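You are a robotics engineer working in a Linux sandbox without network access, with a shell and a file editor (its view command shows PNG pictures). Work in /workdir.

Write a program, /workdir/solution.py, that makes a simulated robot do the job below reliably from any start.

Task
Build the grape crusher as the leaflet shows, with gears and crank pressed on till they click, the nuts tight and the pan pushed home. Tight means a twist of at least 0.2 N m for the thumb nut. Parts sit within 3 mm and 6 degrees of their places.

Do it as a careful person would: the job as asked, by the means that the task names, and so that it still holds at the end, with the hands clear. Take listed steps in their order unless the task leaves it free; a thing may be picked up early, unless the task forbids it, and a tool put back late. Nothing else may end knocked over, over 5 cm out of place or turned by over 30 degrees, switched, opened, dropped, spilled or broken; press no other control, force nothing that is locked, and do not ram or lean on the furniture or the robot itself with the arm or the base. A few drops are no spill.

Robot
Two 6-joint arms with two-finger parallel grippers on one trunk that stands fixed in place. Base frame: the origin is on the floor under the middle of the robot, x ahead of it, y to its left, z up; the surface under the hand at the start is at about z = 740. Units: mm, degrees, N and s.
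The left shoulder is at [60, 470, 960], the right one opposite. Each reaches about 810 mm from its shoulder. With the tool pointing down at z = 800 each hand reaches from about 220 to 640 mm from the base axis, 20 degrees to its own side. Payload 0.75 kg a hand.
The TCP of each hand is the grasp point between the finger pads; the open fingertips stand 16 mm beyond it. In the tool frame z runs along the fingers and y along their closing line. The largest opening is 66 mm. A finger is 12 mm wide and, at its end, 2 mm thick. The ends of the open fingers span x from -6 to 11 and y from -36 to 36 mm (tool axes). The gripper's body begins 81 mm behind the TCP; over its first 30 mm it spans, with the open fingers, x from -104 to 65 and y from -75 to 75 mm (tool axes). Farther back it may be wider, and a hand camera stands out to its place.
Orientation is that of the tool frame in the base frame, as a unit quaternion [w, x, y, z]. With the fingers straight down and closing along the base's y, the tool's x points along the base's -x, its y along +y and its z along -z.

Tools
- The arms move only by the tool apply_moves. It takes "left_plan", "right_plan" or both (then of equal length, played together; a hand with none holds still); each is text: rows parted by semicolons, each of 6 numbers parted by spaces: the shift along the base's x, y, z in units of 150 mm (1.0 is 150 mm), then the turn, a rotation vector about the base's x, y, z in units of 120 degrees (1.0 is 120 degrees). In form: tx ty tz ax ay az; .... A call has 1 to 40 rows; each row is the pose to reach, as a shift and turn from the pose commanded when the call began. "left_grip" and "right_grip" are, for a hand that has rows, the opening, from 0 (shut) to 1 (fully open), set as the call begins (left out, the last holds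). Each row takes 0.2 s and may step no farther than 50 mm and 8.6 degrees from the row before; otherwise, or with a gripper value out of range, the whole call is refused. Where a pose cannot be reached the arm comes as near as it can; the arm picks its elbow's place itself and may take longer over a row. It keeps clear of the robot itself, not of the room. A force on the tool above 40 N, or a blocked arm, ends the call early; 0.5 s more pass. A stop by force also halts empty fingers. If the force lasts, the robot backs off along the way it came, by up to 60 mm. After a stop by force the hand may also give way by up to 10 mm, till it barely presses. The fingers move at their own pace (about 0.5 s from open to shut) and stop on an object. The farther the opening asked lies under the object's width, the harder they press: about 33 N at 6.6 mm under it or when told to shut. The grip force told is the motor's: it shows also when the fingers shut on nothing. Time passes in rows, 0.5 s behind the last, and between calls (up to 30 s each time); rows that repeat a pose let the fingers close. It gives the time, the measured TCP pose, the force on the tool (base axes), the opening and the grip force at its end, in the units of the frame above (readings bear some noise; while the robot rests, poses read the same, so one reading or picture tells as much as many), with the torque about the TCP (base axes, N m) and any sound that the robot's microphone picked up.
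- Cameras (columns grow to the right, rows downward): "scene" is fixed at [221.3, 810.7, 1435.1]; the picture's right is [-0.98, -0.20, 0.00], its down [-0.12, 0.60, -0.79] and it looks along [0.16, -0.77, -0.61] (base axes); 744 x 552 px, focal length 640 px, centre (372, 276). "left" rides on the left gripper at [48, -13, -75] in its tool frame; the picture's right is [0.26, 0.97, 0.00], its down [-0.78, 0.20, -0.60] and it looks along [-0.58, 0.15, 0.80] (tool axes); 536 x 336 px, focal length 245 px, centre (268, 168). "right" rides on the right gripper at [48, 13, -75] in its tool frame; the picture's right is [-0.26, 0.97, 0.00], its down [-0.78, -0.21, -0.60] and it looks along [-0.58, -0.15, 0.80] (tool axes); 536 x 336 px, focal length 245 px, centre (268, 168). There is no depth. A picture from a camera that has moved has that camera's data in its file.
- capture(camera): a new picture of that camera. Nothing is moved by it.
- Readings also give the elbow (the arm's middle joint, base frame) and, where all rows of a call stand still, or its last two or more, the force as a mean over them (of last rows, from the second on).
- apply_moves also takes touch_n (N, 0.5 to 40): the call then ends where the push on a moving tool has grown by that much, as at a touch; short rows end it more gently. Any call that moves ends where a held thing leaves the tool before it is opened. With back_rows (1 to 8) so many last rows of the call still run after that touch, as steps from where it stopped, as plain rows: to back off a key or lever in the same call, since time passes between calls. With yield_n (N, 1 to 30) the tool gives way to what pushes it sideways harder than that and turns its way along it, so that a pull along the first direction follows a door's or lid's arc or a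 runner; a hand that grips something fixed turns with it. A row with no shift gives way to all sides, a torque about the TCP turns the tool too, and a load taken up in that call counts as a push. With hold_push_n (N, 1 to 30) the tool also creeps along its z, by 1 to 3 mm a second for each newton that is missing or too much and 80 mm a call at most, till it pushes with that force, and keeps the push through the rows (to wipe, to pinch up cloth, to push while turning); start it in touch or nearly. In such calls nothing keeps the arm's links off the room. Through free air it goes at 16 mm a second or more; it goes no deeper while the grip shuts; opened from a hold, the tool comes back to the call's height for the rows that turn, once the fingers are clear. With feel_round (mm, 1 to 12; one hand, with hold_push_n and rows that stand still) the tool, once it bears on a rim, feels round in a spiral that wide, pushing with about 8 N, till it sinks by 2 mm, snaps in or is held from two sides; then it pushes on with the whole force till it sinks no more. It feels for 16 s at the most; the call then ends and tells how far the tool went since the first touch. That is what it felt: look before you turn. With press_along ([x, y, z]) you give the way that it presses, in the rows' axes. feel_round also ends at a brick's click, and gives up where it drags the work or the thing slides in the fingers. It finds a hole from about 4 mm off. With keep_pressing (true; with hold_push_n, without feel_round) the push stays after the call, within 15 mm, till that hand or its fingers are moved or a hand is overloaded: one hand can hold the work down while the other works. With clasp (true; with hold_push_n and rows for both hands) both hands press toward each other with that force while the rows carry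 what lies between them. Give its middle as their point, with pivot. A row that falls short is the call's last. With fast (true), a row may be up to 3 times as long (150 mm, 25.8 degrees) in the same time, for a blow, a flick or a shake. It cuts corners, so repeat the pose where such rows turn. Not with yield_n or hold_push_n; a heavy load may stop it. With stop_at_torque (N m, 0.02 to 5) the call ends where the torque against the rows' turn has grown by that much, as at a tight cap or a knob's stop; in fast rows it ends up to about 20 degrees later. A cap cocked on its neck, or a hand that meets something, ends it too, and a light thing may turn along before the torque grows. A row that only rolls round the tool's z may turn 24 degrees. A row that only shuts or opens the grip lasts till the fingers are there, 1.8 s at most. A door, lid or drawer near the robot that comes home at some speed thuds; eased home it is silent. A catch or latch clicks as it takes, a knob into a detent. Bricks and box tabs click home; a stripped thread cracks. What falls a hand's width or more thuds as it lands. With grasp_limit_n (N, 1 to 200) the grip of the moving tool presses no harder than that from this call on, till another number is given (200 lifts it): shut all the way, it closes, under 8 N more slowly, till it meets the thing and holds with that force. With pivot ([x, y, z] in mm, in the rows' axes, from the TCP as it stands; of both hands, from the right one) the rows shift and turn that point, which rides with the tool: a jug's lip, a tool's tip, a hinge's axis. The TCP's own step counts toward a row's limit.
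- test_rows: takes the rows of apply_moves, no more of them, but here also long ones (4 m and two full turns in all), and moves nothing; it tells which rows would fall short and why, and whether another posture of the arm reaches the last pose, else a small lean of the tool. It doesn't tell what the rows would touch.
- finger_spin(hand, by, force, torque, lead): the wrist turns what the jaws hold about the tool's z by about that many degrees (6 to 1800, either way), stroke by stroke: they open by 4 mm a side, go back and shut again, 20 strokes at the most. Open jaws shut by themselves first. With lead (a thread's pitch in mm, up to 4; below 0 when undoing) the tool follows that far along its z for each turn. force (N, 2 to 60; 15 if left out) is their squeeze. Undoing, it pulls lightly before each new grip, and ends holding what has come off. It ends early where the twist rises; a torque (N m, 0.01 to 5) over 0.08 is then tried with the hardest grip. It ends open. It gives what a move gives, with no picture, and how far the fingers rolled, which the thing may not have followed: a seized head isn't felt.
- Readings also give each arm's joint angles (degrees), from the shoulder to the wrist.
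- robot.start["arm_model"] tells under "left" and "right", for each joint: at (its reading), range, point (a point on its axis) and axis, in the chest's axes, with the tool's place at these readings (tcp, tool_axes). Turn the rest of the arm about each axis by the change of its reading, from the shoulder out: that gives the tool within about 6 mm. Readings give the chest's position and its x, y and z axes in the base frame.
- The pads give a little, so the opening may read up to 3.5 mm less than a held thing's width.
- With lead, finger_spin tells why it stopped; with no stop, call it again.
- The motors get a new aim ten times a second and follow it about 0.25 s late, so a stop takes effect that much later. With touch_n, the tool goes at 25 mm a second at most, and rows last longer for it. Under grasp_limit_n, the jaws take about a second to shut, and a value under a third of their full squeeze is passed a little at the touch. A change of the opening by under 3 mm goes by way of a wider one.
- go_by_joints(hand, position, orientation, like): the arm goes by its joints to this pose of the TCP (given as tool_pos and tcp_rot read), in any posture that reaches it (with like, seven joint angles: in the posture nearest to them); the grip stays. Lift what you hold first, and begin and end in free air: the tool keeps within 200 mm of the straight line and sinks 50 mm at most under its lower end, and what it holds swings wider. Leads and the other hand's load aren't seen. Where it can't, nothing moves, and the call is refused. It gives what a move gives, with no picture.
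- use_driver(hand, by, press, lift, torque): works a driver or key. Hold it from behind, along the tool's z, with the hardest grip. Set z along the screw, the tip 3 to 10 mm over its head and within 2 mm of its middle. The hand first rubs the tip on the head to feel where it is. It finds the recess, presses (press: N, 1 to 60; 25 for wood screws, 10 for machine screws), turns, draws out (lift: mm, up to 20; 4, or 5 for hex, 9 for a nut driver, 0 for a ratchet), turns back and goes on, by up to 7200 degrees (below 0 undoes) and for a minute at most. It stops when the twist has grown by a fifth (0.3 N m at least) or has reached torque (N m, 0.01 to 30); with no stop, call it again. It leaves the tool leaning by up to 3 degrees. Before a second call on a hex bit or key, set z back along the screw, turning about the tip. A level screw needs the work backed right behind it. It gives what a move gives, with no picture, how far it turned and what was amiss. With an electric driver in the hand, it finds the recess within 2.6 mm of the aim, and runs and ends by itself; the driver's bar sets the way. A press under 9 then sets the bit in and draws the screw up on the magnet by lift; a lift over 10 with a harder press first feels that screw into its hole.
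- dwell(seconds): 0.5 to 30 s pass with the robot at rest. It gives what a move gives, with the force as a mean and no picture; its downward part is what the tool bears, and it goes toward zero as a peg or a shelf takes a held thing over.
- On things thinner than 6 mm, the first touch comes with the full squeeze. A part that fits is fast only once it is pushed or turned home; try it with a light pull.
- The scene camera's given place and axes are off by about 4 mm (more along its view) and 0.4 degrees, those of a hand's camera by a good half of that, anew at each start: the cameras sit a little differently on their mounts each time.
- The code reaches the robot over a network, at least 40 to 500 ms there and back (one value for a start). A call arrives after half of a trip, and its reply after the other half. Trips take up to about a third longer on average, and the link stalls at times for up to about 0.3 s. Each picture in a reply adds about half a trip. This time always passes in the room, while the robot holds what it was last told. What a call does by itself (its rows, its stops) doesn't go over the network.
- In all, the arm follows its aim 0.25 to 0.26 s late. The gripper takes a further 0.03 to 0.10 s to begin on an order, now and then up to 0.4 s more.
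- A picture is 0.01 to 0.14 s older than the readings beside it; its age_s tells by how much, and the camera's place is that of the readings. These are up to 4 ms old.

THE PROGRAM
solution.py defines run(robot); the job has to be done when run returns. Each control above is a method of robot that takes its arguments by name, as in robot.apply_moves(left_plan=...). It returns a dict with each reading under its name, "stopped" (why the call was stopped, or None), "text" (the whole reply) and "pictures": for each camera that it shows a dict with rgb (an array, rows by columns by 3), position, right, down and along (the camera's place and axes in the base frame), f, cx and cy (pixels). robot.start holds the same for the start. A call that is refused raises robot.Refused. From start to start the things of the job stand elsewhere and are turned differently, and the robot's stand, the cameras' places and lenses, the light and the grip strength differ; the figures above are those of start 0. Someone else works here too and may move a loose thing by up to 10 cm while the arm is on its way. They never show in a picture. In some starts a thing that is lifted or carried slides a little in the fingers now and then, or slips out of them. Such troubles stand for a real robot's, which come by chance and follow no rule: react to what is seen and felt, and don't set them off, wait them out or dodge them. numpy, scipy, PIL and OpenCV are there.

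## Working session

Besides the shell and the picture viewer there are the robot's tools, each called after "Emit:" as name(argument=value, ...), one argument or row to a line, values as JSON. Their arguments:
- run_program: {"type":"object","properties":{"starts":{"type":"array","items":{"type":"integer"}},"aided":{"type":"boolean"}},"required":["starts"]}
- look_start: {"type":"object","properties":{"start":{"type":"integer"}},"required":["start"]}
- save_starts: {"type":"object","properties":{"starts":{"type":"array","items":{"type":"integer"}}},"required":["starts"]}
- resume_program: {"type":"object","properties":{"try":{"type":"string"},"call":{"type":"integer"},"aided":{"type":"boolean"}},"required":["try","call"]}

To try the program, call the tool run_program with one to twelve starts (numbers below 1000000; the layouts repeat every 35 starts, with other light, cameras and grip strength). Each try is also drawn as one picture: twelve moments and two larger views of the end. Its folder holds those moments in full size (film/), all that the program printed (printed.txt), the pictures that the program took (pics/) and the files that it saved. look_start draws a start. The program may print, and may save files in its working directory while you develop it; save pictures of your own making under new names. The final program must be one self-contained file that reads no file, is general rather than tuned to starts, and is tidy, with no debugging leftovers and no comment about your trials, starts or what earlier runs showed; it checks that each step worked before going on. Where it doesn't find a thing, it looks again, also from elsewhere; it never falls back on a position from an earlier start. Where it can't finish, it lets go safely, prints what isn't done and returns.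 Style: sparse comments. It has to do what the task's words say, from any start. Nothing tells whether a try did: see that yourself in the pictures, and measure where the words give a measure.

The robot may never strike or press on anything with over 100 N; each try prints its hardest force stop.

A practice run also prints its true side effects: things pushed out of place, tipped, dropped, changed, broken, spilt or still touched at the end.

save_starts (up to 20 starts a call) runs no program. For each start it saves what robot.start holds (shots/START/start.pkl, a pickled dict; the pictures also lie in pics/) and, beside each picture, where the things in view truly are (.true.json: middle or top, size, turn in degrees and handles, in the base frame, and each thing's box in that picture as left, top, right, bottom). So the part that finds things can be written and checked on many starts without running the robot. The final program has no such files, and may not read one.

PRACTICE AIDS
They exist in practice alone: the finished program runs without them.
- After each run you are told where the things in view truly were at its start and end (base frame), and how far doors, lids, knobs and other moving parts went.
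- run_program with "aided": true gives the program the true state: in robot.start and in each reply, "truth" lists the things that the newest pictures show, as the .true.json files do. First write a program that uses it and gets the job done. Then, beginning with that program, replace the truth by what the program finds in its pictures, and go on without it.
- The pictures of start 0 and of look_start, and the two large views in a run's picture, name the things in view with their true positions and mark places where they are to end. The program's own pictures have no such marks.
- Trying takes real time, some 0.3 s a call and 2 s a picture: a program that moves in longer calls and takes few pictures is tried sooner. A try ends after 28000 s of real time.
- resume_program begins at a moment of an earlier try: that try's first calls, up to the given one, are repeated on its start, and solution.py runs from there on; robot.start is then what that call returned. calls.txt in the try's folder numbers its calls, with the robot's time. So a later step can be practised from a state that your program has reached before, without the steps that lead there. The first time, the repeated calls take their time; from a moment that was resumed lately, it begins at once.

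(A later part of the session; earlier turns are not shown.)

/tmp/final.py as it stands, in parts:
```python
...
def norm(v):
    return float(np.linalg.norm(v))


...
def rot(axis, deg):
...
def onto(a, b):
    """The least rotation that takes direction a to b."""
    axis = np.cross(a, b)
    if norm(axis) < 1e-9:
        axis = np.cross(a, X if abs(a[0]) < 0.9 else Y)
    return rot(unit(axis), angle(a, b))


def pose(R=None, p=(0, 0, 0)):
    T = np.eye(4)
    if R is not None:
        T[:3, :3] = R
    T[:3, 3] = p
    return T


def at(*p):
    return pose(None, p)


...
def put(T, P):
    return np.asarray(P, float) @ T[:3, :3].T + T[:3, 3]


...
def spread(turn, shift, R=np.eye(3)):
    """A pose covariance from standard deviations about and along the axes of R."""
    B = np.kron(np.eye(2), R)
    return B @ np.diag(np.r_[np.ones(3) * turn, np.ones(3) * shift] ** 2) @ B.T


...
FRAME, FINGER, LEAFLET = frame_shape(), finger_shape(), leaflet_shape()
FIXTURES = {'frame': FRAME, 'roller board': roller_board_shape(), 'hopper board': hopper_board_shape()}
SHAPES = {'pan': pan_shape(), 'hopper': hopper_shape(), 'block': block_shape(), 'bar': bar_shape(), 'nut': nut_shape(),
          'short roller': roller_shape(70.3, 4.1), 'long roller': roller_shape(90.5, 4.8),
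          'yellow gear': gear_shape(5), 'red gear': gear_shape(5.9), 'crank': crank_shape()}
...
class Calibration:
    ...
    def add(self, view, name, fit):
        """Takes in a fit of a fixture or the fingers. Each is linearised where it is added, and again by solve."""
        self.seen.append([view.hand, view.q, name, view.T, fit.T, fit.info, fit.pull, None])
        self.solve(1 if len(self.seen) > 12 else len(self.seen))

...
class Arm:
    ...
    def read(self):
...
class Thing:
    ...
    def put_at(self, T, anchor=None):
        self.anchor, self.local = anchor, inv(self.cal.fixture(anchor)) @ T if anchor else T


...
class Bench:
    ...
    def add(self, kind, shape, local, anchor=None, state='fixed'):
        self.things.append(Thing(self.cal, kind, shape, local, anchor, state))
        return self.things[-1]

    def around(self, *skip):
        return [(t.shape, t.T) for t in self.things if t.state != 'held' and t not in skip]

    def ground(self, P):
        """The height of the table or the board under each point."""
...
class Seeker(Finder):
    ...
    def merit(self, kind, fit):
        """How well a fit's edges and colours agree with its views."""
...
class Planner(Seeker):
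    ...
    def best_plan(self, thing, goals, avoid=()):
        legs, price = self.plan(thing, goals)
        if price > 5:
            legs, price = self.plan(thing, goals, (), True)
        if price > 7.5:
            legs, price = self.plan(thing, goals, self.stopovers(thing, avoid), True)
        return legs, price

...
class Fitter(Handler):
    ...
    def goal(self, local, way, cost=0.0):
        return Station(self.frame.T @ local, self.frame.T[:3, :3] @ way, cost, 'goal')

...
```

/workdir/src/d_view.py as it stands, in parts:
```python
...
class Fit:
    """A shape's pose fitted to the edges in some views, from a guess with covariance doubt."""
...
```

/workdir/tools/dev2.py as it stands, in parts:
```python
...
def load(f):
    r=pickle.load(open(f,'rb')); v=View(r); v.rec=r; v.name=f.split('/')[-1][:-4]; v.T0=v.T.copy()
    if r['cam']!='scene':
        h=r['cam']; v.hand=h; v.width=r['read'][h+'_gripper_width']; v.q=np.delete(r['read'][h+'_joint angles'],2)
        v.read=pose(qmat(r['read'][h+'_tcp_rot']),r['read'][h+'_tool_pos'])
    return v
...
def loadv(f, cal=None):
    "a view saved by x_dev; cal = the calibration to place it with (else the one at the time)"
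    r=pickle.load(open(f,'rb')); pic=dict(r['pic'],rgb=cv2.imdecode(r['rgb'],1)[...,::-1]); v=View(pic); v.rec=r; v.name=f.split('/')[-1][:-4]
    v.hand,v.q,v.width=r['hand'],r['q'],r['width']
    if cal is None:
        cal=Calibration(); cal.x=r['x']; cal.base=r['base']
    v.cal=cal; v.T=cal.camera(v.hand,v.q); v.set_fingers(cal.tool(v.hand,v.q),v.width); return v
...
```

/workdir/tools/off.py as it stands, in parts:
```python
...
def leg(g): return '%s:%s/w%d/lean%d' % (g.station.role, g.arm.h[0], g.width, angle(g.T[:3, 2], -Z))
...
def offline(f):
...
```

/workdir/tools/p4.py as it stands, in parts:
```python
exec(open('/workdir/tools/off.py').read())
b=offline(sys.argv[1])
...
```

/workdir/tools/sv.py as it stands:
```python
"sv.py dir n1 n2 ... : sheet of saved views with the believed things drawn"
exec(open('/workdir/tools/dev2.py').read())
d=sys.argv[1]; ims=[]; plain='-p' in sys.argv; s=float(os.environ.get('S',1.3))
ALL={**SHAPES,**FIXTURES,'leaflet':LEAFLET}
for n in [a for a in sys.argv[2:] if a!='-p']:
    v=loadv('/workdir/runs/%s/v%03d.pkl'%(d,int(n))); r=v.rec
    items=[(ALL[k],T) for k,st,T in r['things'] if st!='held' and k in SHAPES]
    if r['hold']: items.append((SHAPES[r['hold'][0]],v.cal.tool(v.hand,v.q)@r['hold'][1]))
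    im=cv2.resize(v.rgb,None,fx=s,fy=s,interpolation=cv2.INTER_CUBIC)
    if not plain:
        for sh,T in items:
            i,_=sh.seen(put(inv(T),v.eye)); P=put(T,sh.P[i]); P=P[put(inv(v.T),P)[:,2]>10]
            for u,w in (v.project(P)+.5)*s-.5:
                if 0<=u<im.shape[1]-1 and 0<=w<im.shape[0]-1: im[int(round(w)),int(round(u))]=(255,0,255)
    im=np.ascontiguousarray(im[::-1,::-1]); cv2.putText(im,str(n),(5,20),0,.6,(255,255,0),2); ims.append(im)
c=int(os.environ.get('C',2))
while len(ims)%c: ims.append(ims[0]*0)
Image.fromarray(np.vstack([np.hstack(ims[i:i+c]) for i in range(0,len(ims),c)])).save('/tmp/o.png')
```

View /tmp/o.png

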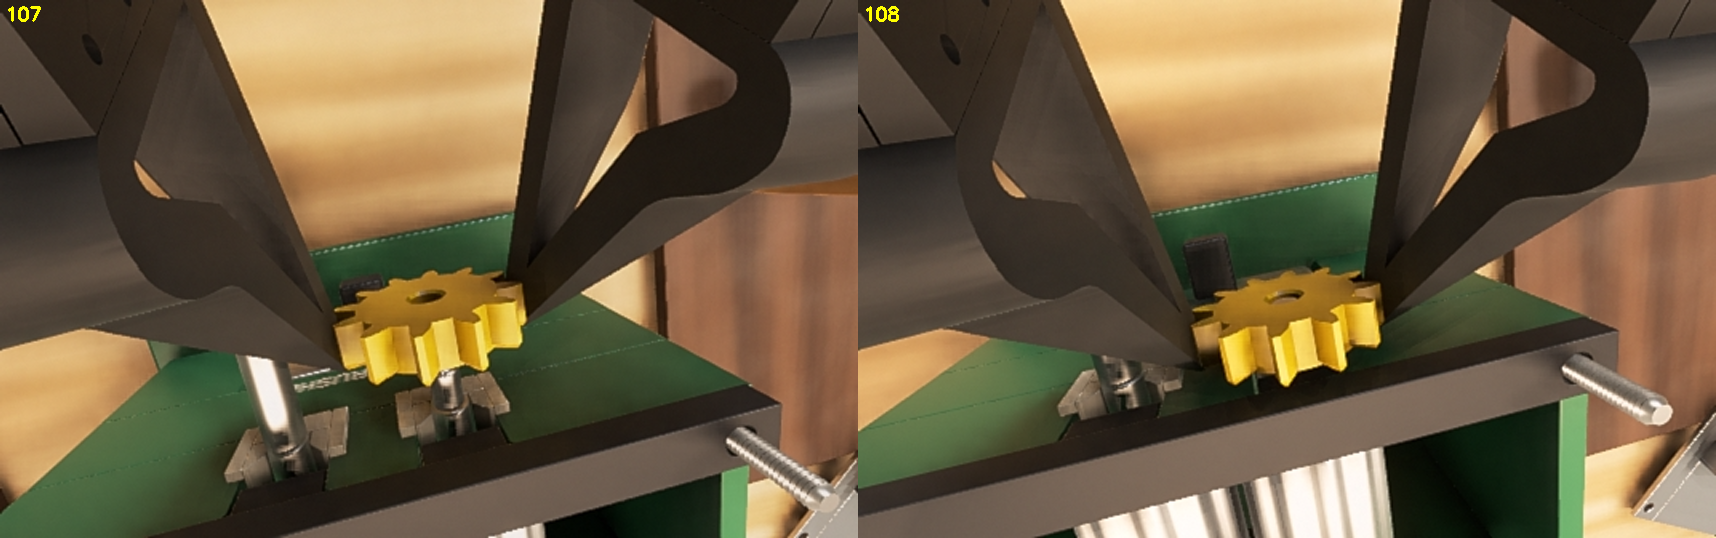

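```bash
cd /workdir && sed -n '/checkpoint nut3/,/TROUBLE/p' runs/045_start106/log.txt | grep -v "cal \|frame" | cut -c1-170 | head -16; grep -n "inspect.*nut\|see_hold" runs/045_start106/log.txt | tail -12 | cut -c1-170; cat > /tmp/tt.py <<'E'
import re,glob
for d in sorted(glob.glob('runs/045_start*')):
    out=[]
    for seg in open(d+'/log.txt').read().split('    stroke ')[1:]:
        tot=0;py=None;z=None
        for l in seg.split('\n'):
            if l.startswith('    turn'):
                t=re.search(r'T\[(-?\d+), (-?\d+), (\d+)\] y(-?\d+)',l); by=float(l.split('by')[1].split()[0])
                if not t: break
                y=int(t.group(4))
                if py is not None and int(t.group(3))<=136 and by>30 and ((py-y)%360<6 or (py-y)%360>350): out.append((int(tot),z0,float(l.split()[1]))); break
                if py is None: z0=int(t.group(3))
                tot+=by+7;py=y
    print(d[-3:],out)
E
python /tmp/tt.py; sed -n 1,186p src/i_loose.py
```

```text
== checkpoint nut3 call 1318 t 2647.10
  view 246 right t 2651.20 call 1320
  view 247 right t 2659.50 call 1323
  inspect ('nut',) [ 395.67 -221.9   745.52] -> nut [ 395.41 -221.63  742.52] [0.   0.01 1.  ] 0.61 0.85 clue 1.00 
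  best_plan nut loose [ 395.41 -221.63  742.52] 0.63 [('start:r/w25/l0', 'goal:r/w25/l0')] 
  view 248 right t 2671.50 call 1326
  close_on nut width 24.90 of 25.80 miss [ 1.02  0.13 -0.85] 
  view 249 right t 2680.70 call 1333
  best_plan nut held [ 395.42 -221.62  742.14] 0.00 [('start:r/w25/l1', 'goal:r/w25/l1')] 
  view 250 right t 2686.70 call 1335
  view 251 right t 2688.30 call 1337
    peck from [ 0.02 -0.01 -0.12  0.02  0.02  9.96] aside [-0.  0. -0.]
  view 252 right t 2695.10 call 1343
    peck to [1.86 0.77 2.75] left 2.75 seen [ 0.2  -0.28 -0.07  1.41  0.72  3.15] [ 0.7 -0.6 10.9] T[-46, -80, 150] y16 t179
  view 253 right t 2699.80 call 1346
    stroke right 142.50 15.00 20 0
260:  ! see_hold fails, width 0.00
433:  inspect ('nut',) [ 320.03 -571.33  748.33] -> nut [ 318.76 -571.35  747.19] [0.01 0.   1.  ] 0.62 0.81 clue 1.00 
535:  inspect ('nut',) [ 597.66 -494.38  757.19] -> nut [ 596.55 -495.06  758.45] [0.01 0.01 1.  ] 0.67 0.87 clue 1.00 
623:  inspect ('nut',) [ 314.46 -510.45  748.14] -> nut [ 313.62 -510.2   747.09] [0.01 0.   1.  ] 0.71 0.88 clue 1.00 
729:  ! see_hold fails, width 0.10
739:  inspect ('nut',) [ 545.82 -585.08  748.12] -> nut [ 545.11 -585.28  749.39] [-0.35 -0.15  0.93] 0.70 0.86 clue 1.00 
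862:  inspect ('nut',) [ 395.67 -221.9   745.52] -> nut [ 395.41 -221.63  742.52] [0.   0.01 1.  ] 0.61 0.85 clue 1.00 
105 [(2314, 142, 135.3), (42, 136, 135.3)]
106 [(2178, 142, 135.3), (2323, 142, 135.3), (2532, 142, 136.8)]
107 [(2232, 142, 135.3), (2414, 142, 135.3)]
109 [(2342, 142, 135.72), (44, 136, 135.3)]
110 [(2173, 142, 135.3), (2235, 142, 135.3), (2236, 142, 135.49)]
112 [(2312, 142, 135.97), (2322, 142, 135.3), (2458, 142, 135.3), (14, 136, 137.33), (2198, 142, 135.3)]
114 [(2555, 142, 135.3), (2534, 142, 135.3)]
116 [(2309, 142, 135.3), (44, 136, 135.71), (2233, 142, 135.79)]
119 []
122 [(2560, 142, 135.33), (2557, 142, 135.3), (2403, 142, 135.81)]
133 [(2397, 142, 135.3), (2322, 142, 135.32)]
137 [(2217, 142, 135.3), (2315, 142, 135.38), (2232, 142, 135.74)]


# ---------------------------------------------------------------- the loose parts

ROLLERS, GEARS = ('short roller', 'long roller'), ('yellow gear', 'red gear')
COUNT = {**dict.fromkeys(SHAPES, 1), 'bar': 2, 'nut': 4, 'block': 4}
ALIKE = [(k,) for k in SHAPES if k not in ('nut', 'block')] + [('nut', 'block')]
NEAR = {**dict.fromkeys(SHAPES, 190), 'hopper': 270, 'pan': 240, 'bar': 225, 'nut': 150, 'block': 150}
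SIDES_UP = {'hopper': [(Z, 180)], 'pan': [(Z, 360)], 'bar': [(Z, 180), (-Z, 180), (X, 360)],
            'block': [(Z, 180), (-Z, 180), (X, 360), (Y, 360)], 'nut': [(Z, 1), (-Z, 1), (X, 360), (unit([-5, 0, 6.4]), 360)],
            'crank': [(unit([-9, 0, 1]), 360), (unit([0, 25, 1]), 360), (unit([0, -25, 1]), 360)],
            **dict.fromkeys(ROLLERS, [(Z, 360)]), **dict.fromkeys(GEARS, [(-X, 30), (unit([0, 0.268, 1]), 360)])}
OUTLINE = {**dict.fromkeys(SHAPES, 400), 'hopper': 1000, 'pan': 650, 'bar': 820, 'block': 190, 'nut': 140, 'crank': 260}
FOOT = {'hopper': ((57, 90), 30), 'pan': ((50, 45), 30), 'bar': ((7, 88), 14), 'nut': ((11, 11), 18), 'crank': ((16, 16), 30),
        **dict.fromkeys(ROLLERS, ((40, 20), 20)), **dict.fromkeys(GEARS, ((17, 17), 24))}
ENDS = {'pan': Shape([box(-73.6, -51, -8, 8, -7, 7)], 2), **{k: Shape(SHAPES[k].solids[2:], 2) for k in ROLLERS}}


def ramp(v, a, b):
    return np.clip((v - a) / (b - a), 0, 1)


def likeness(kind, light, blue, purple):
    """How much a colour is like that of a kind of part."""
    if kind in ('nut', 'yellow gear'):
        return ramp(purple, -0.1, -0.35)
    if kind == 'red gear':
        return ramp(purple, 0.7, 1.1)
    if kind == 'block':
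        return ramp(blue, 0.1, 0.3) * ramp(light, -0.9, -0.5)
    if kind == 'bar':
        return ramp(blue, 0.05, 0.25) * ramp(light, -0.3, -0.7)
    return ramp(blue, 0.08, 0.25)


def odd_turns(kind, R):
    """How a part may be turned that leans on something; a bar rolls about its length."""
    if kind == 'bar':
        return [rot(Z, a) @ R @ rot(Y, b) for a in (-2, 0, 2) for b in range(0, 360, 12)]
    n = 220 if kind == 'nut' else 110
    z, a = 1 - (2 * np.arange(n) + 1) / n, np.arange(n) * 2.39996
    ups = np.c_[np.sqrt(1 - z * z) * np.cos(a), np.sqrt(1 - z * z) * np.sin(a), z]
    return [onto(X if kind in GEARS else Z, up) @ rot(Z, a) for up in ups for a in range(0, {'block': 180, 'crank': 360}.get(kind, 1), 20)]


class Seeker(Finder):
    """Finds the loose parts and how they lie."""

    def laid(self, shape, R, place):
        """The pose of a shape let down on what is under a place."""
        T = pose(R, np.r_[place[:2], 0] - R @ shape.mid)
        P = put(T, shape.dots)
        return shifted(T, Z * (self.ground(P) - P[:, 2]).max())

    def merit(self, kind, fit):
        """How well a fit's edges and colours agree with its views."""
        inside, outside = [[0]], [[0]]
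        for sight in fit.sights:
            view = sight.view
            if len(sight.i) > 8:
                mask = view.cover([(sight.shape, fit.T)]).astype(np.uint8)
                like = likeness(kind, *self.tints(view))
                inside.append(like[(mask > 0) & view.free])
                outside.append(like[(cv2.dilate(mask, disc(5)) > cv2.dilate(mask, disc(1))) & view.free])
        usual = sum(OUTLINE[kind] * s.view.f / norm(s.view.eye - fit.T[:3, 3]) * s.share for s in fit.sights) + 20
        fit.colour = np.concatenate(inside).mean() - np.concatenate(outside).mean()
        P = put(fit.T, SHAPES[kind].dots)
        afloat = abs((P[:, 2] - self.ground(P)).min())
        return (fit.support - 0.4) * math.sqrt(fit.size / usual) + 0.3 * fit.colour - 0.015 * np.clip(afloat - 2, 0, 8)

    def headed(self, fit, others):
        """The fit or the one turned end for end, whichever has the handle or the shaft's tip in sight; its clue tells how clearly."""
        shape, views = SHAPES[fit.kind], [s.view for s in fit.sights]
        turned = Fit(shape, views, fit.T @ pose(rot(Z, 180)), spread(1, 1), others=others)
        turned.kind, turned.merit = fit.kind, self.merit(fit.kind, turned)
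        clues = [[Sight(v, ENDS[fit.kind], T, others + [(shape, T)]) for v in views] for T in (fit.T, turned.T)]
        clue = sum(sign * s.share * (s.terms(T, 1.4)[2] - 0.45) for sign, T, sights in zip((1, -1), (fit.T, turned.T), clues) for s in sights)
        fit = fit if clue > 0 else turned
        fit.clue = abs(clue)
        return fit

    def lying(self, kind, views, place, others, reach=9, yaws=None, keep=6, thorough=True):
        """Fits a part that lies near a place; yaws is a footprint's heading, if that is known."""
        shape, guesses = SHAPES[kind], []
        for up, period in SIDES_UP[kind]:
            headings = np.arange(0, period, 15 if shape.radius < 30 else 6)
            if yaws is not None:
                headings = [yaws + a + b for a in range(0, period, 180) for b in (-3, 0, 3)]
            guesses += [self.laid(shape, rot(Z, a) @ onto(up, Z), place) for a in headings]
        fit = self.best(kind, views, guesses, reach, others, keep)
        level = np.ptp(self.ground(fit.T[:3, 3] + ring(2, 0, shape.radius + 4))) == 0
        if thorough and (shape.radius < 45 or kind == 'bar') and fit.support > 0.35 and (fit.support < 0.7 or not level):
            other = self.best(kind, views, [self.laid(shape, R, fit.T[:3, 3]) for R in odd_turns(kind, fit.T[:3, :3])], 9, others, 16)
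            fit = other if other.merit > fit.merit + 0.02 else fit
        return self.headed(fit, others) if kind in ENDS else fit

    def best(self, kind, views, guesses, reach, others, keep):
        shape = SHAPES[kind]
        scale = np.mean([v.f / norm(v.eye - guesses[0][:3, 3]) for v in views])
        blur = 3 if shape.radius > 30 else 2 if scale > 1.2 else 1
        steps = np.arange(-reach, reach + 0.1, reach / math.ceil(reach * scale / blur / 1.3))
        guesses = rank(shape, views, guesses, lattice(steps, steps, [-6, -3, 0, 3]), blur, others)[:keep]
        sigmas = (5, 4, 3, 2.4, 2, 1.4, 1, 0.8, 0.8) if blur == 3 else (2.4, 2, 1.4, 1.4, 1, 1, 0.8, 0.8, 0.8)
        fits = [Fit(shape, views, T, spread([5, 4, 5] if kind == 'bar' else 10, 4, T[:3, :3]), sigmas, others) for T in guesses]
        for fit in fits:
            fit.kind, fit.merit, fit.clue = kind, self.merit(kind, fit), 1
        return max(fits, key=lambda f: f.merit)

    def spot(self, kinds, views, count):
        """The likeliest parts of some kinds in some views, among what no known thing explains."""
        def paint(view):
            like = np.max([likeness(k, *self.tints(view)) for k in kinds], 0)
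            return like if len(kinds) == 1 else 0.6 * like + 0.5 * cv2.GaussianBlur(view.edge_power()[0], (0, 0), 1.5)

        def cloth(view):
            _, blue, purple = self.tints(view)
            return (blue > 0.6) | (purple < -0.25)

        kind, others, z = kinds[0], self.around(), self.ground(np.dstack([GRID, GRID[..., 0]])) + 10
        hidden = [(t.shape, t.T) for t in self.things if t.state != 'held' and not t.kind.endswith('board')]
        votes = self.mosaic(views, z, hidden, paint) * (GRID[..., 0] > self.frame.T[0, 3] + EDGE) * (GRID[..., 1] > self.wall)
        if len(kinds) > 1:
            patches = cv2.morphologyEx((self.mosaic(views, z, hidden, cloth) > 0.35).astype(np.uint8), cv2.MORPH_CLOSE, disc(7))
            votes *= 1 - 0.8 * cv2.dilate(cv2.erode(patches, disc(8)), disc(18))
        half, rim = FOOT[kind]
        yaws, fits = [0] if half[0] == half[1] else range(0, 180, 3 if kind == 'bar' else 10), []
        for score, T in footprints(votes, np.array(half), yaws, rim, count):
            T = self.laid(SHAPES[kind], T[:3, :3], T[:3, 3])
            clear = {v: Sight(v, SHAPES[kind], T, others).share * (v.eye[2] - TABLE) / norm(v.eye - T[:3, 3]) ** 2 for v in views}
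            good = [v for v in sorted(views, key=lambda v: -clear[v])[:3] if clear[v] > 0.4 * max(clear.values())]
            if score > 0.12 and good:
                reach, yaw = 7 if kind == 'nut' else 30 if kind == 'pan' else 24, rvec(T[:3, :3])[2] if kind == 'bar' else None
                fit = max((self.lying(k, good, put(T, SHAPES[kind].mid), others, reach, yaw, 4, False) for k in kinds), key=lambda f: f.merit)
                fits.append((fit.merit + 0.4 * score, fit))
        return [fit for _, fit in sorted(fits, key=lambda f: -f[0])]

    def inspect(self, kinds, T, thing=None):
        """Takes two close looks at a place and fits the part that lies there, if one does."""
        shape, views = SHAPES[kinds[0]], []
        middle = put(T, shape.mid)
        for _ in range(2):
            views.append(self.look_at(middle, NEAR[kinds[0]], None, views, [thing], 60, min(shape.radius, 45)))
        self.refresh(*views)
        reach = max(12 if shape.radius < 30 else 36 if 'bar' in kinds else 24, thing.leeway + 6 if thing else 0)
        fit = max((self.lying(k, views, middle, self.around(thing), reach) for k in kinds), key=lambda f: f.merit)
        if (fit.merit < 0.5 or fit.clue < 0.25) and fit.support > 0.5:
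            views.append(self.look_at(put(fit.T, shape.mid), NEAR[kinds[0]], None, views, [thing], 45, min(shape.radius, 45)))
            fit = max((self.lying(k, views, put(fit.T, shape.mid), self.around(thing), reach) for k in kinds), key=lambda f: f.merit)
        return fit if fit.merit > (0.3 if fit.kind == 'bar' else 0.42) and fit.support > 0.55 else None

    def missing(self, kinds):
        return [k for k in kinds for _ in range(COUNT[k] - sum(t.kind == k for t in self.things))]

    def gather(self, views):
        """Adds the missing parts that these views show; a doubtful one gets a closer look."""
        def known(fit):
            return any(t.kind in COUNT and norm(t.T[:3, 3] - fit.T[:3, 3]) < 16 for t in self.things if t.state != 'held')

        for kinds in ALIKE:
            for fit in self.spot(kinds, views, 2 * len(self.missing(kinds)) + 4) if self.missing(kinds) else ():
                if self.missing(kinds) and fit.merit > 0.1 and not known(fit):
                    if fit.merit < 0.5 or fit.kind not in self.missing(kinds):
                        fit = self.inspect(kinds, fit.T)
                    if fit and fit.kind in self.missing(kinds) and not known(fit):
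                        self.add(fit.kind, SHAPES[fit.kind], fit.T, None, 'loose')

    def recover(self, place):
        """Looks for missing parts round a place, then all over the table."""
        place, views = np.r_[place[:2], TABLE + 10], []
        for attempt in range(5):
            if not self.missing(COUNT):
                return
            if attempt < 3:
                views.append(self.look_at(place, 330, None, views, (), 68, 70))
            self.gather(views if attempt < 3 else self.survey([]))
        if self.missing(COUNT):
            raise Trouble('not found: ' + ', '.join(self.missing(COUNT)))

    def take_stock(self):
        self.begin()
        self.gather(self.views)
        for _ in range(2):
            if self.missing(COUNT):
                self.gather(self.survey([]))
        self.leaflet.put_at(self.leaflet.T)
        self.stocked, self.views = True, []
```

```bash
cd /workdir && sed -n 14,165p src/k_hand.py; sed -n '/def travel/,/def distaste/p' src/g_room.py
```

```text
class Handler(Planner):
    """Moves parts about, checking each grasp by the fingers' width and by sight."""

    def confirm(self, thing):
        """Makes sure of how a loose part lies; one that is not there is looked for."""
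        if not thing.sure and not thing.anchor:
            place = thing.T
            fit = self.inspect((thing.kind,), place, thing)
            if not fit:
                self.things.remove(thing)
                self.recover(place[:3, 3])
                raise Trouble('a %s was not where it had been seen' % thing.kind)
            thing.put_at(fit.T)
            thing.sure, thing.leeway = True, 0

    def forget(self, thing, where):
        self.things.remove(thing)
        self.lost_at = where[:3, 3]
        for arm in self.arms.values():
            arm.held = None if arm.held is thing else arm.held

    def lose(self, thing, where):
        self.forget(thing, where)
        raise Trouble('a %s has gone astray' % thing.kind)

    def refit(self, thing, view, doubt=1.5):
        """Corrects the pose of a part that a hand is over; False if it is not there."""
        fit = locate(view, thing.shape, thing.T, spread(doubt, doubt), self.around(thing))
        if fit.support > 0.5 and fit.strain < 25:
            thing.put_at(fit.T, thing.anchor)
            return True
        return False

    def widest(self, arm, T, width, others):
        for extra in (22, 16, 12, 9, 7):
            if all(self.room(arm.h, shifted(T, -T[:3, 2] * d), min(width + extra, 66), others) > 2.5 for d in (0, 12, 26)):
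                break
        return min(width + extra, 66)

    def take(self, thing, grasp):
        arm, G, twist = grasp.arm, inv(grasp.part) @ grasp.T, inv(thing.T) @ grasp.part
        self.travel(arm, shifted(grasp.T, -grasp.T[:3, 2] * STAND_OFF), self.widest(arm, grasp.T, grasp.width + grasp.spare - 7, self.around(thing)))
        thing.sure = False
        views = [self.snap(arm)]
        if not self.refit(thing, views[0]):
            while thing.anchor and not self.refit(thing, views[-1], 4):
                if len(views) > 2:
                    self.lose(thing, thing.T)
                views.append(self.look_at(put(thing.T, thing.shape.mid), NEAR[thing.kind], None, views, [thing]))
            raise Trouble('a %s has moved' % thing.kind)
        self.close_on(arm, thing, thing.T @ twist, G, grasp.width)
        start = arm.T
        stuck = not self.lift(arm) and norm(gap(arm.T, start)[3:]) < 8
        if stuck or not self.off_peg(arm, self.check_hold(arm, 0.6 + norm(grasp.station.twist) / 30)):
            self.let_go(arm, arm.T @ arm.hold, thing.anchor)
            raise Trouble('a %s did not come away' % thing.kind)

    def off_peg(self, arm, view):
        """Whether a gear or the crank has left its peg; it is drawn on if the board has come along."""
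        thing = arm.held
        board = next((t for t in self.things if t.kind == thing.anchor and t is not self.frame and thing.kind not in ROLLERS), None)
        for last in (False, False, True) if board else ():
            B, part, peg = board.T, arm.T @ arm.hold, ON_BOARDS[thing.kind][1][:3, 3]
            guesses = [shifted(about(put(B, peg), rot(Z, a)) @ B, -s * B[:3, 0]) for s in (8, 16, 24) for a in (-6, -3, 0, 3, 6)]
            fits = [Fit(board.shape, [view], T, spread([0.3, 0.3, 2], 3), (5, 4, 3, 2, 1.4, 1, 0.8), self.around(board) + [(thing.shape, part)])
                    for T in [B] + guesses]
            fit = max(fits, key=lambda f: f.support + 0.08 * (f is fits[0]))
            if fit.support > 0.6 and norm(put(fit.T, peg) - put(B, peg)) > 3:
                self.cal.loosen(board.kind, 15, 3)
                self.cal.add(view, board.kind, fit)
            out = (put(board.T, peg) - part[:3, 3]) @ B[:3, 0]
            say('    off peg', float(out), float(fit.support), put(fit.T, peg) - put(B, peg))
            if out > 22.5 or last:
                return out > 22.5
            arm.follow(arm.line(shifted(arm.T, (out - 28) * B[:3, 0] - 1.2 * Z)), 20)
            view = self.check_hold(arm)
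        return True

    def close_on(self, arm, thing, part, G, width):
        T = part @ G
        arm.inside = T[:3, 3] + thing.way
        stop = arm.follow(arm.line(shifted(T, -T[:3, 2] * 6))) or arm.shift(put(T, TIP), TIP, T[:3, 2])
        if stop or (T[:3, 3] - arm.T[:3, 3]) @ T[:3, 2] > 5.5:
            raise Trouble('the fingers met something beside a %s' % thing.kind)
        arm.settle(T, TIP, 0.7, T[:3, 2], 2)
        arm.grip(0)
        if not max(width - 4.5, 0.5) < arm.width < width + 2.5:
            raise Trouble('the fingers did not close on a %s as they should' % thing.kind)
        arm.hold = inv(arm.T) @ part
        arm.hold[1, 3] -= put(arm.hold, put(G, TIP))[1]
        arm.held, arm.span, arm.worn, thing.state = thing, width, False, 'held'

    def hand_over(self, thing, give, take):
        giver, taker, G = give.arm, take.arm, inv(give.part) @ take.T
        self.travel(giver, give.T)
        self.check_hold(giver)
        part = giver.T @ giver.hold
        self.route(taker, taker.joints(part @ G @ at(0, 0, -STAND_OFF)), take.width + 28)
        view, hand = self.snap(taker, False), self.hand_parts(giver.h, giver.T, giver.width)
        fit = locate(view, thing.shape, part, spread(1.2, 2.5), hand)
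        say('    pass', float(fit.support), int(fit.size), gap(fit.T, part))
        self.close_on(taker, thing, fit.T if fit.support > 0.5 and fit.strain < 25 else part, G, take.width)
        giver.grip(giver.span + 22)
        giver.held = taker.inside = None
        self.draw_back(giver)
        self.check_hold(taker, 0.8)

    def lift(self, arm):
        """Draws a held part out to where its hand is free again; False if it does not come."""
        T, arm.inside = within_reach(arm.h, pose(arm.T[:3, :3], arm.inside)), None
        return not arm.follow(arm.line(T)) and norm(T[:3, 3] - arm.T[:3, 3]) < 12

    def see_hold(self, arm, view, play=0.25):
        """Finds how a part lies between the fingers, if it still does. It counts as having slid only if that fits clearly better."""
        thing, tool, others = arm.held, arm.T, self.around()
        T, pad, R = tool @ arm.hold, put(tool, TIP - 4 * Z), tool[:3, :3]
        doubt, sigmas = pivoted(spread([2, 5, 2], [2.5, 0.4, 2.5], R), T[:3, 3] - pad), (5, 4, 3, 2, 1.4, 1, 0.8, 0.8)
        kept = Fit(thing.shape, [view], T, doubt * play ** 2, sigmas[2:], others, True)
        fits = [(kept.support + 0.04, kept)] + [(f.support, f) for f in [Fit(thing.shape, [view], T, doubt, sigmas, others, True)]]
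        if max(f.support for _, f in fits) < 0.7:
            steps = np.arange(-9, 9.1, 1.5)
            guesses = rank(thing.shape, [view], [about(pad, rot(R[:, 1], a)) @ T for a in range(-45, 46, 3)], lattice(steps, [0], steps) @ R.T, 3, others, True)
            fits += [(f.support - 0.05, f) for f in (Fit(thing.shape, [view], U, doubt, sigmas, others, True) for U in guesses[:4])]
        fit = max(fits, key=lambda f: f[0])[1]
        if arm.width < 0.5 or arm.width < 4 and (arm.span > 6 or fit.support < 0.42):
            return None
        if fit.support > 0.42:
            arm.hold = inv(tool) @ fit.T
        return fit

    def check_hold(self, arm, play=0.25):
        view = self.snap(arm)
        if not self.see_hold(arm, view, play):
            self.lose(arm.held, arm.T)
        return view

    def let_go(self, arm, T, anchor=None, state='loose'):
        """Opens the fingers and draws them back, leaving the part at T."""
        thing = arm.held
        arm.grip(self.widest(arm, arm.T, arm.span, self.around()))
        arm.held, thing.state = None, state
        thing.put_at(T, anchor)
        self.draw_back(arm)

    def draw_back(self, arm, way=None):
        way = -arm.T[:3, 2] * STAND_OFF if way is None else way
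        arm.inside = None
        arm.follow(arm.line(within_reach(arm.h, shifted(arm.T, way))), free=False)

    def set_down(self, thing, leave):
    def travel(self, arm, goal, opening=None):
        """Parks the other arm, then goes to a pose."""
        self.park(self.other(arm))
        arm.bound = goal
        self.route(arm, arm.joints(goal), opening)

    def distaste(self, h, T):
```

```bash
cd /workdir && cat tools/dev2.py tools/off.py; sed -n '/def ground/,/^    def /p' src/g_room.py; sed -n '/^class Thing/,/^class Bench/p' src/g_room.py; S=1.5 C=3 python tools/sv.py 045_start106 246 247 249 -p >/dev/null
```

```text
import pickle,sys,os,glob,time
sys.path.insert(0,'/workdir/tools')
for _f in sorted(glob.glob('/workdir/src/[a-n]_*.py')): exec(compile(open(_f).read(),_f,'exec'))
from PIL import Image, ImageDraw
from scipy.optimize import least_squares
np.set_printoptions(precision=2,suppress=True,linewidth=170)
def qmat(q): return Rotation.from_quat([q[1],q[2],q[3],q[0]]).as_matrix()
def load(f):
    r=pickle.load(open(f,'rb')); v=View(r); v.rec=r; v.name=f.split('/')[-1][:-4]; v.T0=v.T.copy()
    if r['cam']!='scene':
        h=r['cam']; v.hand=h; v.width=r['read'][h+'_gripper_width']; v.q=np.delete(r['read'][h+'_joint angles'],2)
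        v.read=pose(qmat(r['read'][h+'_tcp_rot']),r['read'][h+'_tool_pos'])
    return v
_s=open('/workdir/tools/dev.py').read()
exec(_s[_s.index('def overlay'):_s.index('def quickmask')]); exec(_s[_s.index('def multifit'):])
def crop_at(v,items,P,half,s):
    u,w=np.rint(v.project(P)).astype(int); return overlay(v,items,s,(u-half,w-half,u+half,w+half),v.w==536)
def shapefit(build,P0,views,T,sched,fixed=(),step=2,pw=.3,doubt=None,slack=(.15,.4),others=(),verbose=True):
    "build(p)->(solids,marks); one pose, per-view slack"
    ks=[k for k in P0 if k not in fixed]; p=dict(P0); T0=T.copy(); K=len(ks); off=np.zeros((len(views),6))
    L=np.linalg.inv(spread(5,5) if doubt is None else doubt); S=np.linalg.inv(spread(*slack))
    for sg in sched:
        so,mk=build(p); sh=Shape(so,step,mk)
        def pts(x):
            q=dict(p); q.update(zip(ks,x)); so,mk=build(q); V=np.vstack(list(so)+[m for m,_ in mk]); return V[sh.a]*(1-sh.t)+V[sh.b]*sh.t
        x0=np.array([p[k] for k in ks],float); dP=np.array([(pts(x0+.01*e)-sh.P)/.01 for e in np.eye(K)]).reshape(K,len(sh.P),3)
        N=K+6+6*len(views); H=np.zeros((N,N)); g=np.zeros(N); rs=[]
        for j,v in enumerate(views):
            U=moved(T,off[j]); s=Sight(v,sh,U,others); b=slice(K+6+6*j,K+12+6*j); H[b,b]+=S; g[b]-=S@off[j]
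            if len(s.i)<5: rs.append(0); continue
            Q,uv,n,size=s.lines(U); e,tr=nearest_edge(*find_edges(v,uv,n,max(3,round(2.5*sg))),sg)
            a=(np.c_[n,-(n*Q[:,:2]).sum(1)/Q[:,2]]*v.f/Q[:,2:])@v.T[:3,:3].T
            Jp=np.hstack([np.cross(sh.P[s.i]@U[:3,:3].T,a)*math.pi/180,a]); Jk=np.einsum('kni,ni->nk',dP[:,s.i],a@U[:3,:3])
            J=np.hstack([Jk,Jp,Jp]); w=tr*np.minimum(size,14)*np.where(s.outline,1,.6)/(8*sg**2); ix=np.r_[np.arange(K+6),K+6+6*j+np.arange(6)]
            H[np.ix_(ix,ix)]+=J.T@(J*w[:,None]); g[ix]+=J.T@(w*e); rs.append(tr@size/size.sum())
        H[:K,:K]+=np.eye(K)*pw**2*(1 if sg<3.5 else 10); H[K:K+6,K:K+6]+=L; g[K:K+6]+=L@gap(T0,T)
        dx=np.linalg.solve(H,g)
        for k,d_ in zip(ks,dx): p[k]+=d_
        T=moved(T,dx[K:K+6]); off+=dx[K+6:].reshape(-1,6)
    if verbose: print({k:round(float(v),1) for k,v in p.items()},np.array(rs),gap(T,T0))
    so,mk=build(p); return p,Shape(so,step,mk),[moved(T,d) for d in off],T
def getter(p): return lambda s:[p[k] for k in s.split()]
SCH=(6,5,4,4,3,3,2,2,1.5,1.5,1,1,.8,.8,.7,.7,.7)

def loadv(f, cal=None):
    "a view saved by x_dev; cal = the calibration to place it with (else the one at the time)"
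    r=pickle.load(open(f,'rb')); pic=dict(r['pic'],rgb=cv2.imdecode(r['rgb'],1)[...,::-1]); v=View(pic); v.rec=r; v.name=f.split('/')[-1][:-4]
    v.hand,v.q,v.width=r['hand'],r['q'],r['width']
    if cal is None:
        cal=Calibration(); cal.x=r['x']; cal.base=r['base']
    v.cal=cal; v.T=cal.camera(v.hand,v.q); v.set_fingers(cal.tool(v.hand,v.q),v.width); return v
def loadcal(d):
    c=Calibration(); c.x,c.cov,c.seen,c.base=pickle.load(open(d+'/cal.pkl','rb')); return c
def bench(d,cls=None,calfile=True,k=-1):
    "an offline bench with the views of a run"
    b=(cls or Finder).__new__(cls or Finder); fs=sorted(glob.glob(d+'/v*.pkl'))
    b.cal=loadcal(d); b.things=[]; b.wood={}; b.wall=b.cal.fixture("frame")[1,3]+WALL; b.all=[loadv(f,b.cal) for f in fs]; return b
exec(open('/workdir/tools/dev2.py').read())
def say(*a): print(*a)
def leg(g): return '%s:%s/w%d/lean%d' % (g.station.role, g.arm.h[0], g.width, angle(g.T[:3, 2], -Z))
_x=open('/workdir/src/x_dev.py').read(); exec(_x[_x.index('def restore'):].split('\n#--')[0])
class Still(Exception): pass
def offline(f):
    st=pickle.load(open(f,'rb')); start={}
    for h,d in st['arms'].items():
        T=fk(h,d['q']); x,y,z,w=Rotation.from_matrix(T[:3,:3]).as_quat()
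        start.update({h+'_tcp_rot':[w,x,y,z],h+'_tool_pos':T[:3,3],h+'_joint angles':np.insert(d['q'],2,0),h+'_force':[0,0,0],h+'_wrist_torque':[0,0,0],h+'_gripper_width':d['width']})
    R=type('R',(),dict(start=start))(); b=Builder(R); restore(b,st)
    for a in b.arms.values():
        def follow(path,*x,a=a,**k): a.q=np.array(path[-1]); print('  follow',a.h,len(path),a.T[:3,3])
        a.follow=follow; a.set_posture=lambda q:None
    return b
    def ground(self, P):
        """The height of the table or the board under each point."""
        z = np.full(np.shape(P)[:-1], TABLE)
        for t in self.things:
            if t.kind.endswith('board'):
                Q = put(inv(t.T), P)[..., :2]
                z[((Q > t.shape.low[:2]) & (Q < t.shape.high[:2])).all(-1)] = TABLE + 10.5
        return z

    def gap_to(self, shape, T, others, enough, floor=TABLE):
class Thing:
    """Something on the table; its pose is kept relative to a fixture if it has an anchor."""

    def __init__(self, cal, kind, shape, local, anchor=None, state='fixed'):
        self.cal, self.kind, self.shape, self.local, self.anchor, self.state = cal, kind, shape, local, anchor, state
        self.way, self.sure, self.leeway, self.failures = 25 * Z, False, 0, 0

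    @property
    def T(self):
        return self.cal.fixture(self.anchor) @ self.local if self.anchor else self.local

    def put_at(self, T, anchor=None):
        self.anchor, self.local = anchor, inv(self.cal.fixture(anchor)) @ T if anchor else T


def leaning(azimuth, tilt, roll):
    """The tool's axes when it points down, tilted toward an azimuth."""
    return rot(rot(Z, azimuth) @ -Y, tilt) @ rot(Z, azimuth + roll) @ DOWN


class Bench:
```

View /tmp/o.png

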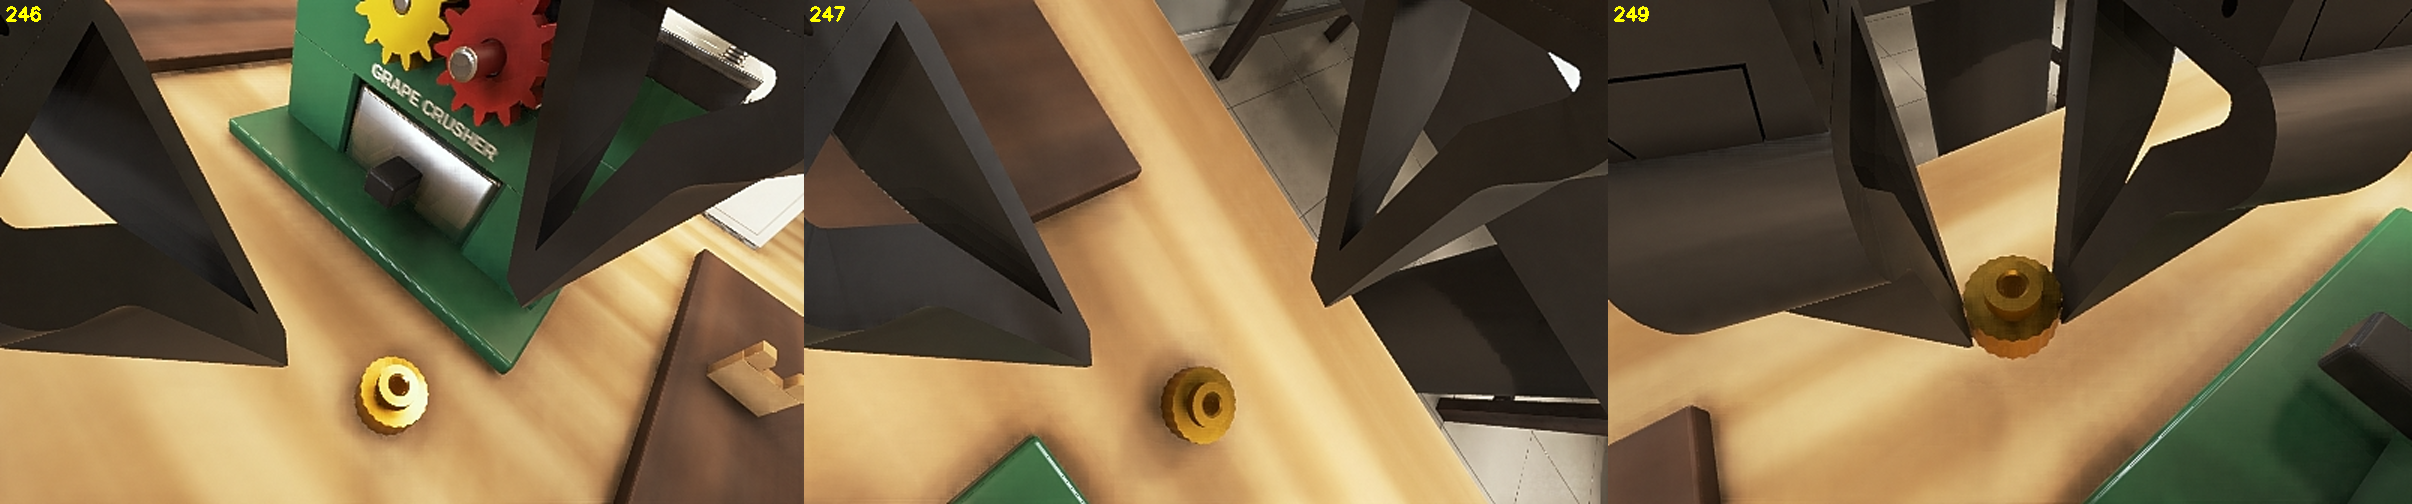

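```bash
cd /workdir && cat > /tmp/e10.py <<'E'
exec(open('/workdir/tools/off.py').read())
import re
from multiprocessing import Pool
FLIP=at(0,0,2.5)@pose(rot(X,180))@at(0,0,-2.5)
def job(a):
    d,n1,n2,p,up=a
    b=offline(d+'/ck_stock.pkl')
    vs=[loadv(d+'/v%03d.pkl'%n) for n in (n1,n2)]
    b.cal=vs[1].cal; vs=[loadv(d+'/v%03d.pkl'%n,b.cal) for n in (n1,n2)]
    b.things=[]
    for k,s,T in vs[1].rec['things']:
        if not(k=='nut' and norm(T[:3,3]-p)<15) and s!='held': b.add(k,{**SHAPES,**FIXTURES,'leaflet':LEAFLET}[k],T)
    others=b.around(); T=pose(onto(Z,up) if up[2]>0 else rot(X,180),p)
    out=[]
    for U in (T,T@FLIP):
        f=Fit(SHAPES['nut'],vs,U,spread(5,2),(2,1.4,1,0.8,0.8),others); P=put(f.T,SHAPES['nut'].dots)
        out+=[b.merit('nut',f),f.support,(P[:,2]-b.ground(P)).min()]
    return d[-3:],n1,up[2],np.array(out)
J=[]
for d in sorted(glob.glob('/workdir/runs/04[25]_start*')):
    V=[]
    for l in open(d+'/log.txt'):
        if l.startswith('  view'): V.append(int(l.split()[1]))
        m=re.match(r"  inspect \('nut',\) \[.*?\] -> nut \[(.*?)\] \[(.*?)\]",l)
        if m:
            up=np.array(m.group(2).split(),float)
            if abs(up[2])>0.9: J.append((d,V[-2],V[-1],np.array(m.group(1).split(),float),up*[-1,-1,1]))
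with Pool(6) as P: R=P.map(job,J)
A=np.array([r[3] for r in R]); print(len(R),'merit gap',np.percentile(A[:,0]-A[:,3],[0,2,10,50,90]),'afloat',np.percentile(A[:,2],[0,2,10,50,90,100]))
for r in R:
    if r[3][0]-r[3][3]<0.09 or r[2]<0: print(*r)
E
nproc; time python /tmp/e10.py
```

```text
2
70 merit gap [0.01 0.13 0.24 0.26 0.29] afloat [-5.54 -2.4  -1.8  -0.7   0.08  0.57]
106 226 0.93 [ 0.44  0.59 -0.27  0.36  0.49  1.51]
106 246 1.0 [ 0.61  0.85 -5.54  0.6   0.73 -0.97]
real	0m3.719s
user	0m5.662s
sys	0m0.378s
```

```bash
cd /workdir && cat > /tmp/e11.py <<'E'
exec(open('/workdir/tools/off.py').read())
import json
for d in sorted(glob.glob('/workdir/runs/04[25]_start*')):
    if os.path.exists(d+'/ck_stock.pkl'):
        st=pickle.load(open(d+'/ck_stock.pkl','rb'))
        o=[(t['local'][:3,3].round(),t['local'][2,2].round(1)) for t in st['things'] if t['kind']=='nut' and (t['local'][2,2]<0.9 or t['local'][2,3]<744)]
        if o: print(d[-12:],o)
seen=set()
for f in sorted(glob.glob('/workdir/shots/*/pics/*.true.json')):
    s=int(f.split('/')[3])%35; J=json.load(open(f)); J=J if isinstance(J,list) else J.get('things',[])
    for t in J:
        if 'nut' in t['name'] and t.get('tilt',0)>20: seen.add((s,tuple(np.round(t['centre'])),t['tilt']))
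print(sorted((a,[int(x) for x in b],c) for a,b,c in seen))
b=offline('/workdir/runs/045_start106/ck_nut3.pkl')
nut=[t for t in b.things if t.kind=='nut' and not t.anchor][0]; print(nut.T[:3,3])
for p in ([395.4,-221.6,748],[320,-400,748],[690,-320,748],[560,-500,759]):
  nut.put_at(pose(rot(X,180),p)); nut.sure=True
  for x,y in ((-50,-80),(50,80)):
    t0=time.time(); r=b.best_plan(nut,[b.goal(at(x,y,142.5),16*Z)]); print(p,x,y,round(float(r[1]),1),[(leg(a),leg(c)) for a,c in r[0] or []],round(time.time()-t0,1))
E
python /tmp/e11.py; sed -n '/def set_down/,/def fingertip/p;/def fetch/,/def regain/p' src/k_hand.py
```

```text
/042_start76 [(array([ 399., -536.,  752.]), np.float64(0.0))]
/042_start82 [(array([ 645., -443.,  754.]), np.float64(0.6))]
/042_start83 [(array([ 579., -496.,  752.]), np.float64(-0.0))]
/042_start90 [(array([ 325., -345.,  751.]), np.float64(0.0)), (array([ 431., -480.,  747.]), np.float64(-0.0))]
045_start112 [(array([ 579., -533.,  750.]), np.float64(0.6)), (array([ 483., -533.,  751.]), np.float64(0.6))]
045_start116 [(array([ 384., -287.,  751.]), np.float64(0.6))]
045_start119 [(array([ 577., -458.,  752.]), np.float64(0.7))]
045_start133 [(array([ 283., -284.,  750.]), np.float64(0.6))]
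[(6, [398, -535, 752], 90), (7, [488, -532, 751], 54), (7, [584, -533, 751], 51), (11, [379, -287, 751], 50), (12, [643, -443, 752], 56), (13, [586, -489, 752], 90), (20, [328, -345, 752], 90), (20, [434, -480, 752], 90), (28, [280, -286, 751], 53)]
[ 395.67 -221.9   745.52]
[395.4, -221.6, 748] -50 -80 inf [] 14.5
[395.4, -221.6, 748] 50 80 inf [] 14.2
[320, -400, 748] -50 -80 inf [] 14.7
[320, -400, 748] 50 80 inf [] 13.9
[690, -320, 748] -50 -80 inf [] 13.9
[690, -320, 748] 50 80 inf [] 15.3
[560, -500, 759] -50 -80 inf [] 14.6
[560, -500, 759] 50 80 inf [] 13.9
    def set_down(self, thing, leave):
        arm = leave.arm
        self.travel(arm, shifted(leave.T, 25 * Z))
        self.check_hold(arm)
        T = leave.part @ inv(arm.hold)
        if norm(gap(T, leave.T)[:3]) > 6:
            return
        arm.inside = arm.T[:3, 3]
        if arm.follow(arm.line(shifted(T, 6 * Z))) or arm.shift(put(T, TIP) - 0.5 * Z, TIP, free=False):
            raise Trouble('a %s met something on its way down' % thing.kind)
        self.let_go(arm, self.laid(thing.shape, leave.part[:3, :3], put(arm.T @ arm.hold, thing.shape.mid)))
        thing.way, thing.sure = 25 * Z, self.refit(thing, self.snap(arm))

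    def tumble(self, arm):
        """Leaves a part that is held askew on the table as it is, to settle by itself."""
        thing, stations = arm.held, []
        for R, spot in itertools.product(POKES[POKES[:, 2, 2] < -0.7][::7] @ arm.hold[:3, :3], self.free_spots(thing)[:4]):
            tilt = min(angle(R @ up, Z) for up, _ in SIDES_UP[thing.kind])
            stations.append(Station(shifted(self.laid(thing.shape, R, spot), 2 * Z), 25 * Z, tilt / 5))
        legs, _ = self.plan(thing, stations)
        if not legs:
            raise Trouble('a %s cannot be set down' % thing.kind)
        self.set_down(thing, legs[0][1])
        thing.sure = False

    def fingertip(self, points, way, distance, thing, turns=POKES, stand_off=STAND_OFF):
    def fetch(self, thing, goals, avoid=()):
        """Gets a part into a hand that can leave it at one of the goals, and returns how."""
        for _ in range(12):
            if thing.state != 'held':
                self.confirm(thing)
            legs, _ = self.best_plan(thing, goals, avoid)
            if not legs:
                if thing.state == 'held':
                    self.tumble(next(a for a in self.arms.values() if a.held is thing))
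                elif thing.anchor or np.isfinite(self.grasp_price(thing)):
                    raise Trouble('no grasp gets a %s to its place' % thing.kind)
                elif not self.nudge(thing):
                    self.drag(thing)
                continue
            take, leave = legs[0]
            if thing.state != 'held':
                self.take(thing, take)
            elif len(legs) == 1:
                return leave
            elif leave.station.role == 'air':
                self.hand_over(thing, leave, legs[1][0])
            else:
                self.set_down(thing, leave)
        raise Trouble('a %s does not get into a fit grasp' % thing.kind)

    def put_aside(self, thing, avoid=()):
        for _ in range(3):
            self.set_down(thing, self.fetch(thing, [s for s in self.stopovers(thing, avoid) if s.role == 'table'], avoid))
            if thing.state != 'held':
                return
        raise Trouble('a %s cannot be set down' % thing.kind)

    def regain(self):
```

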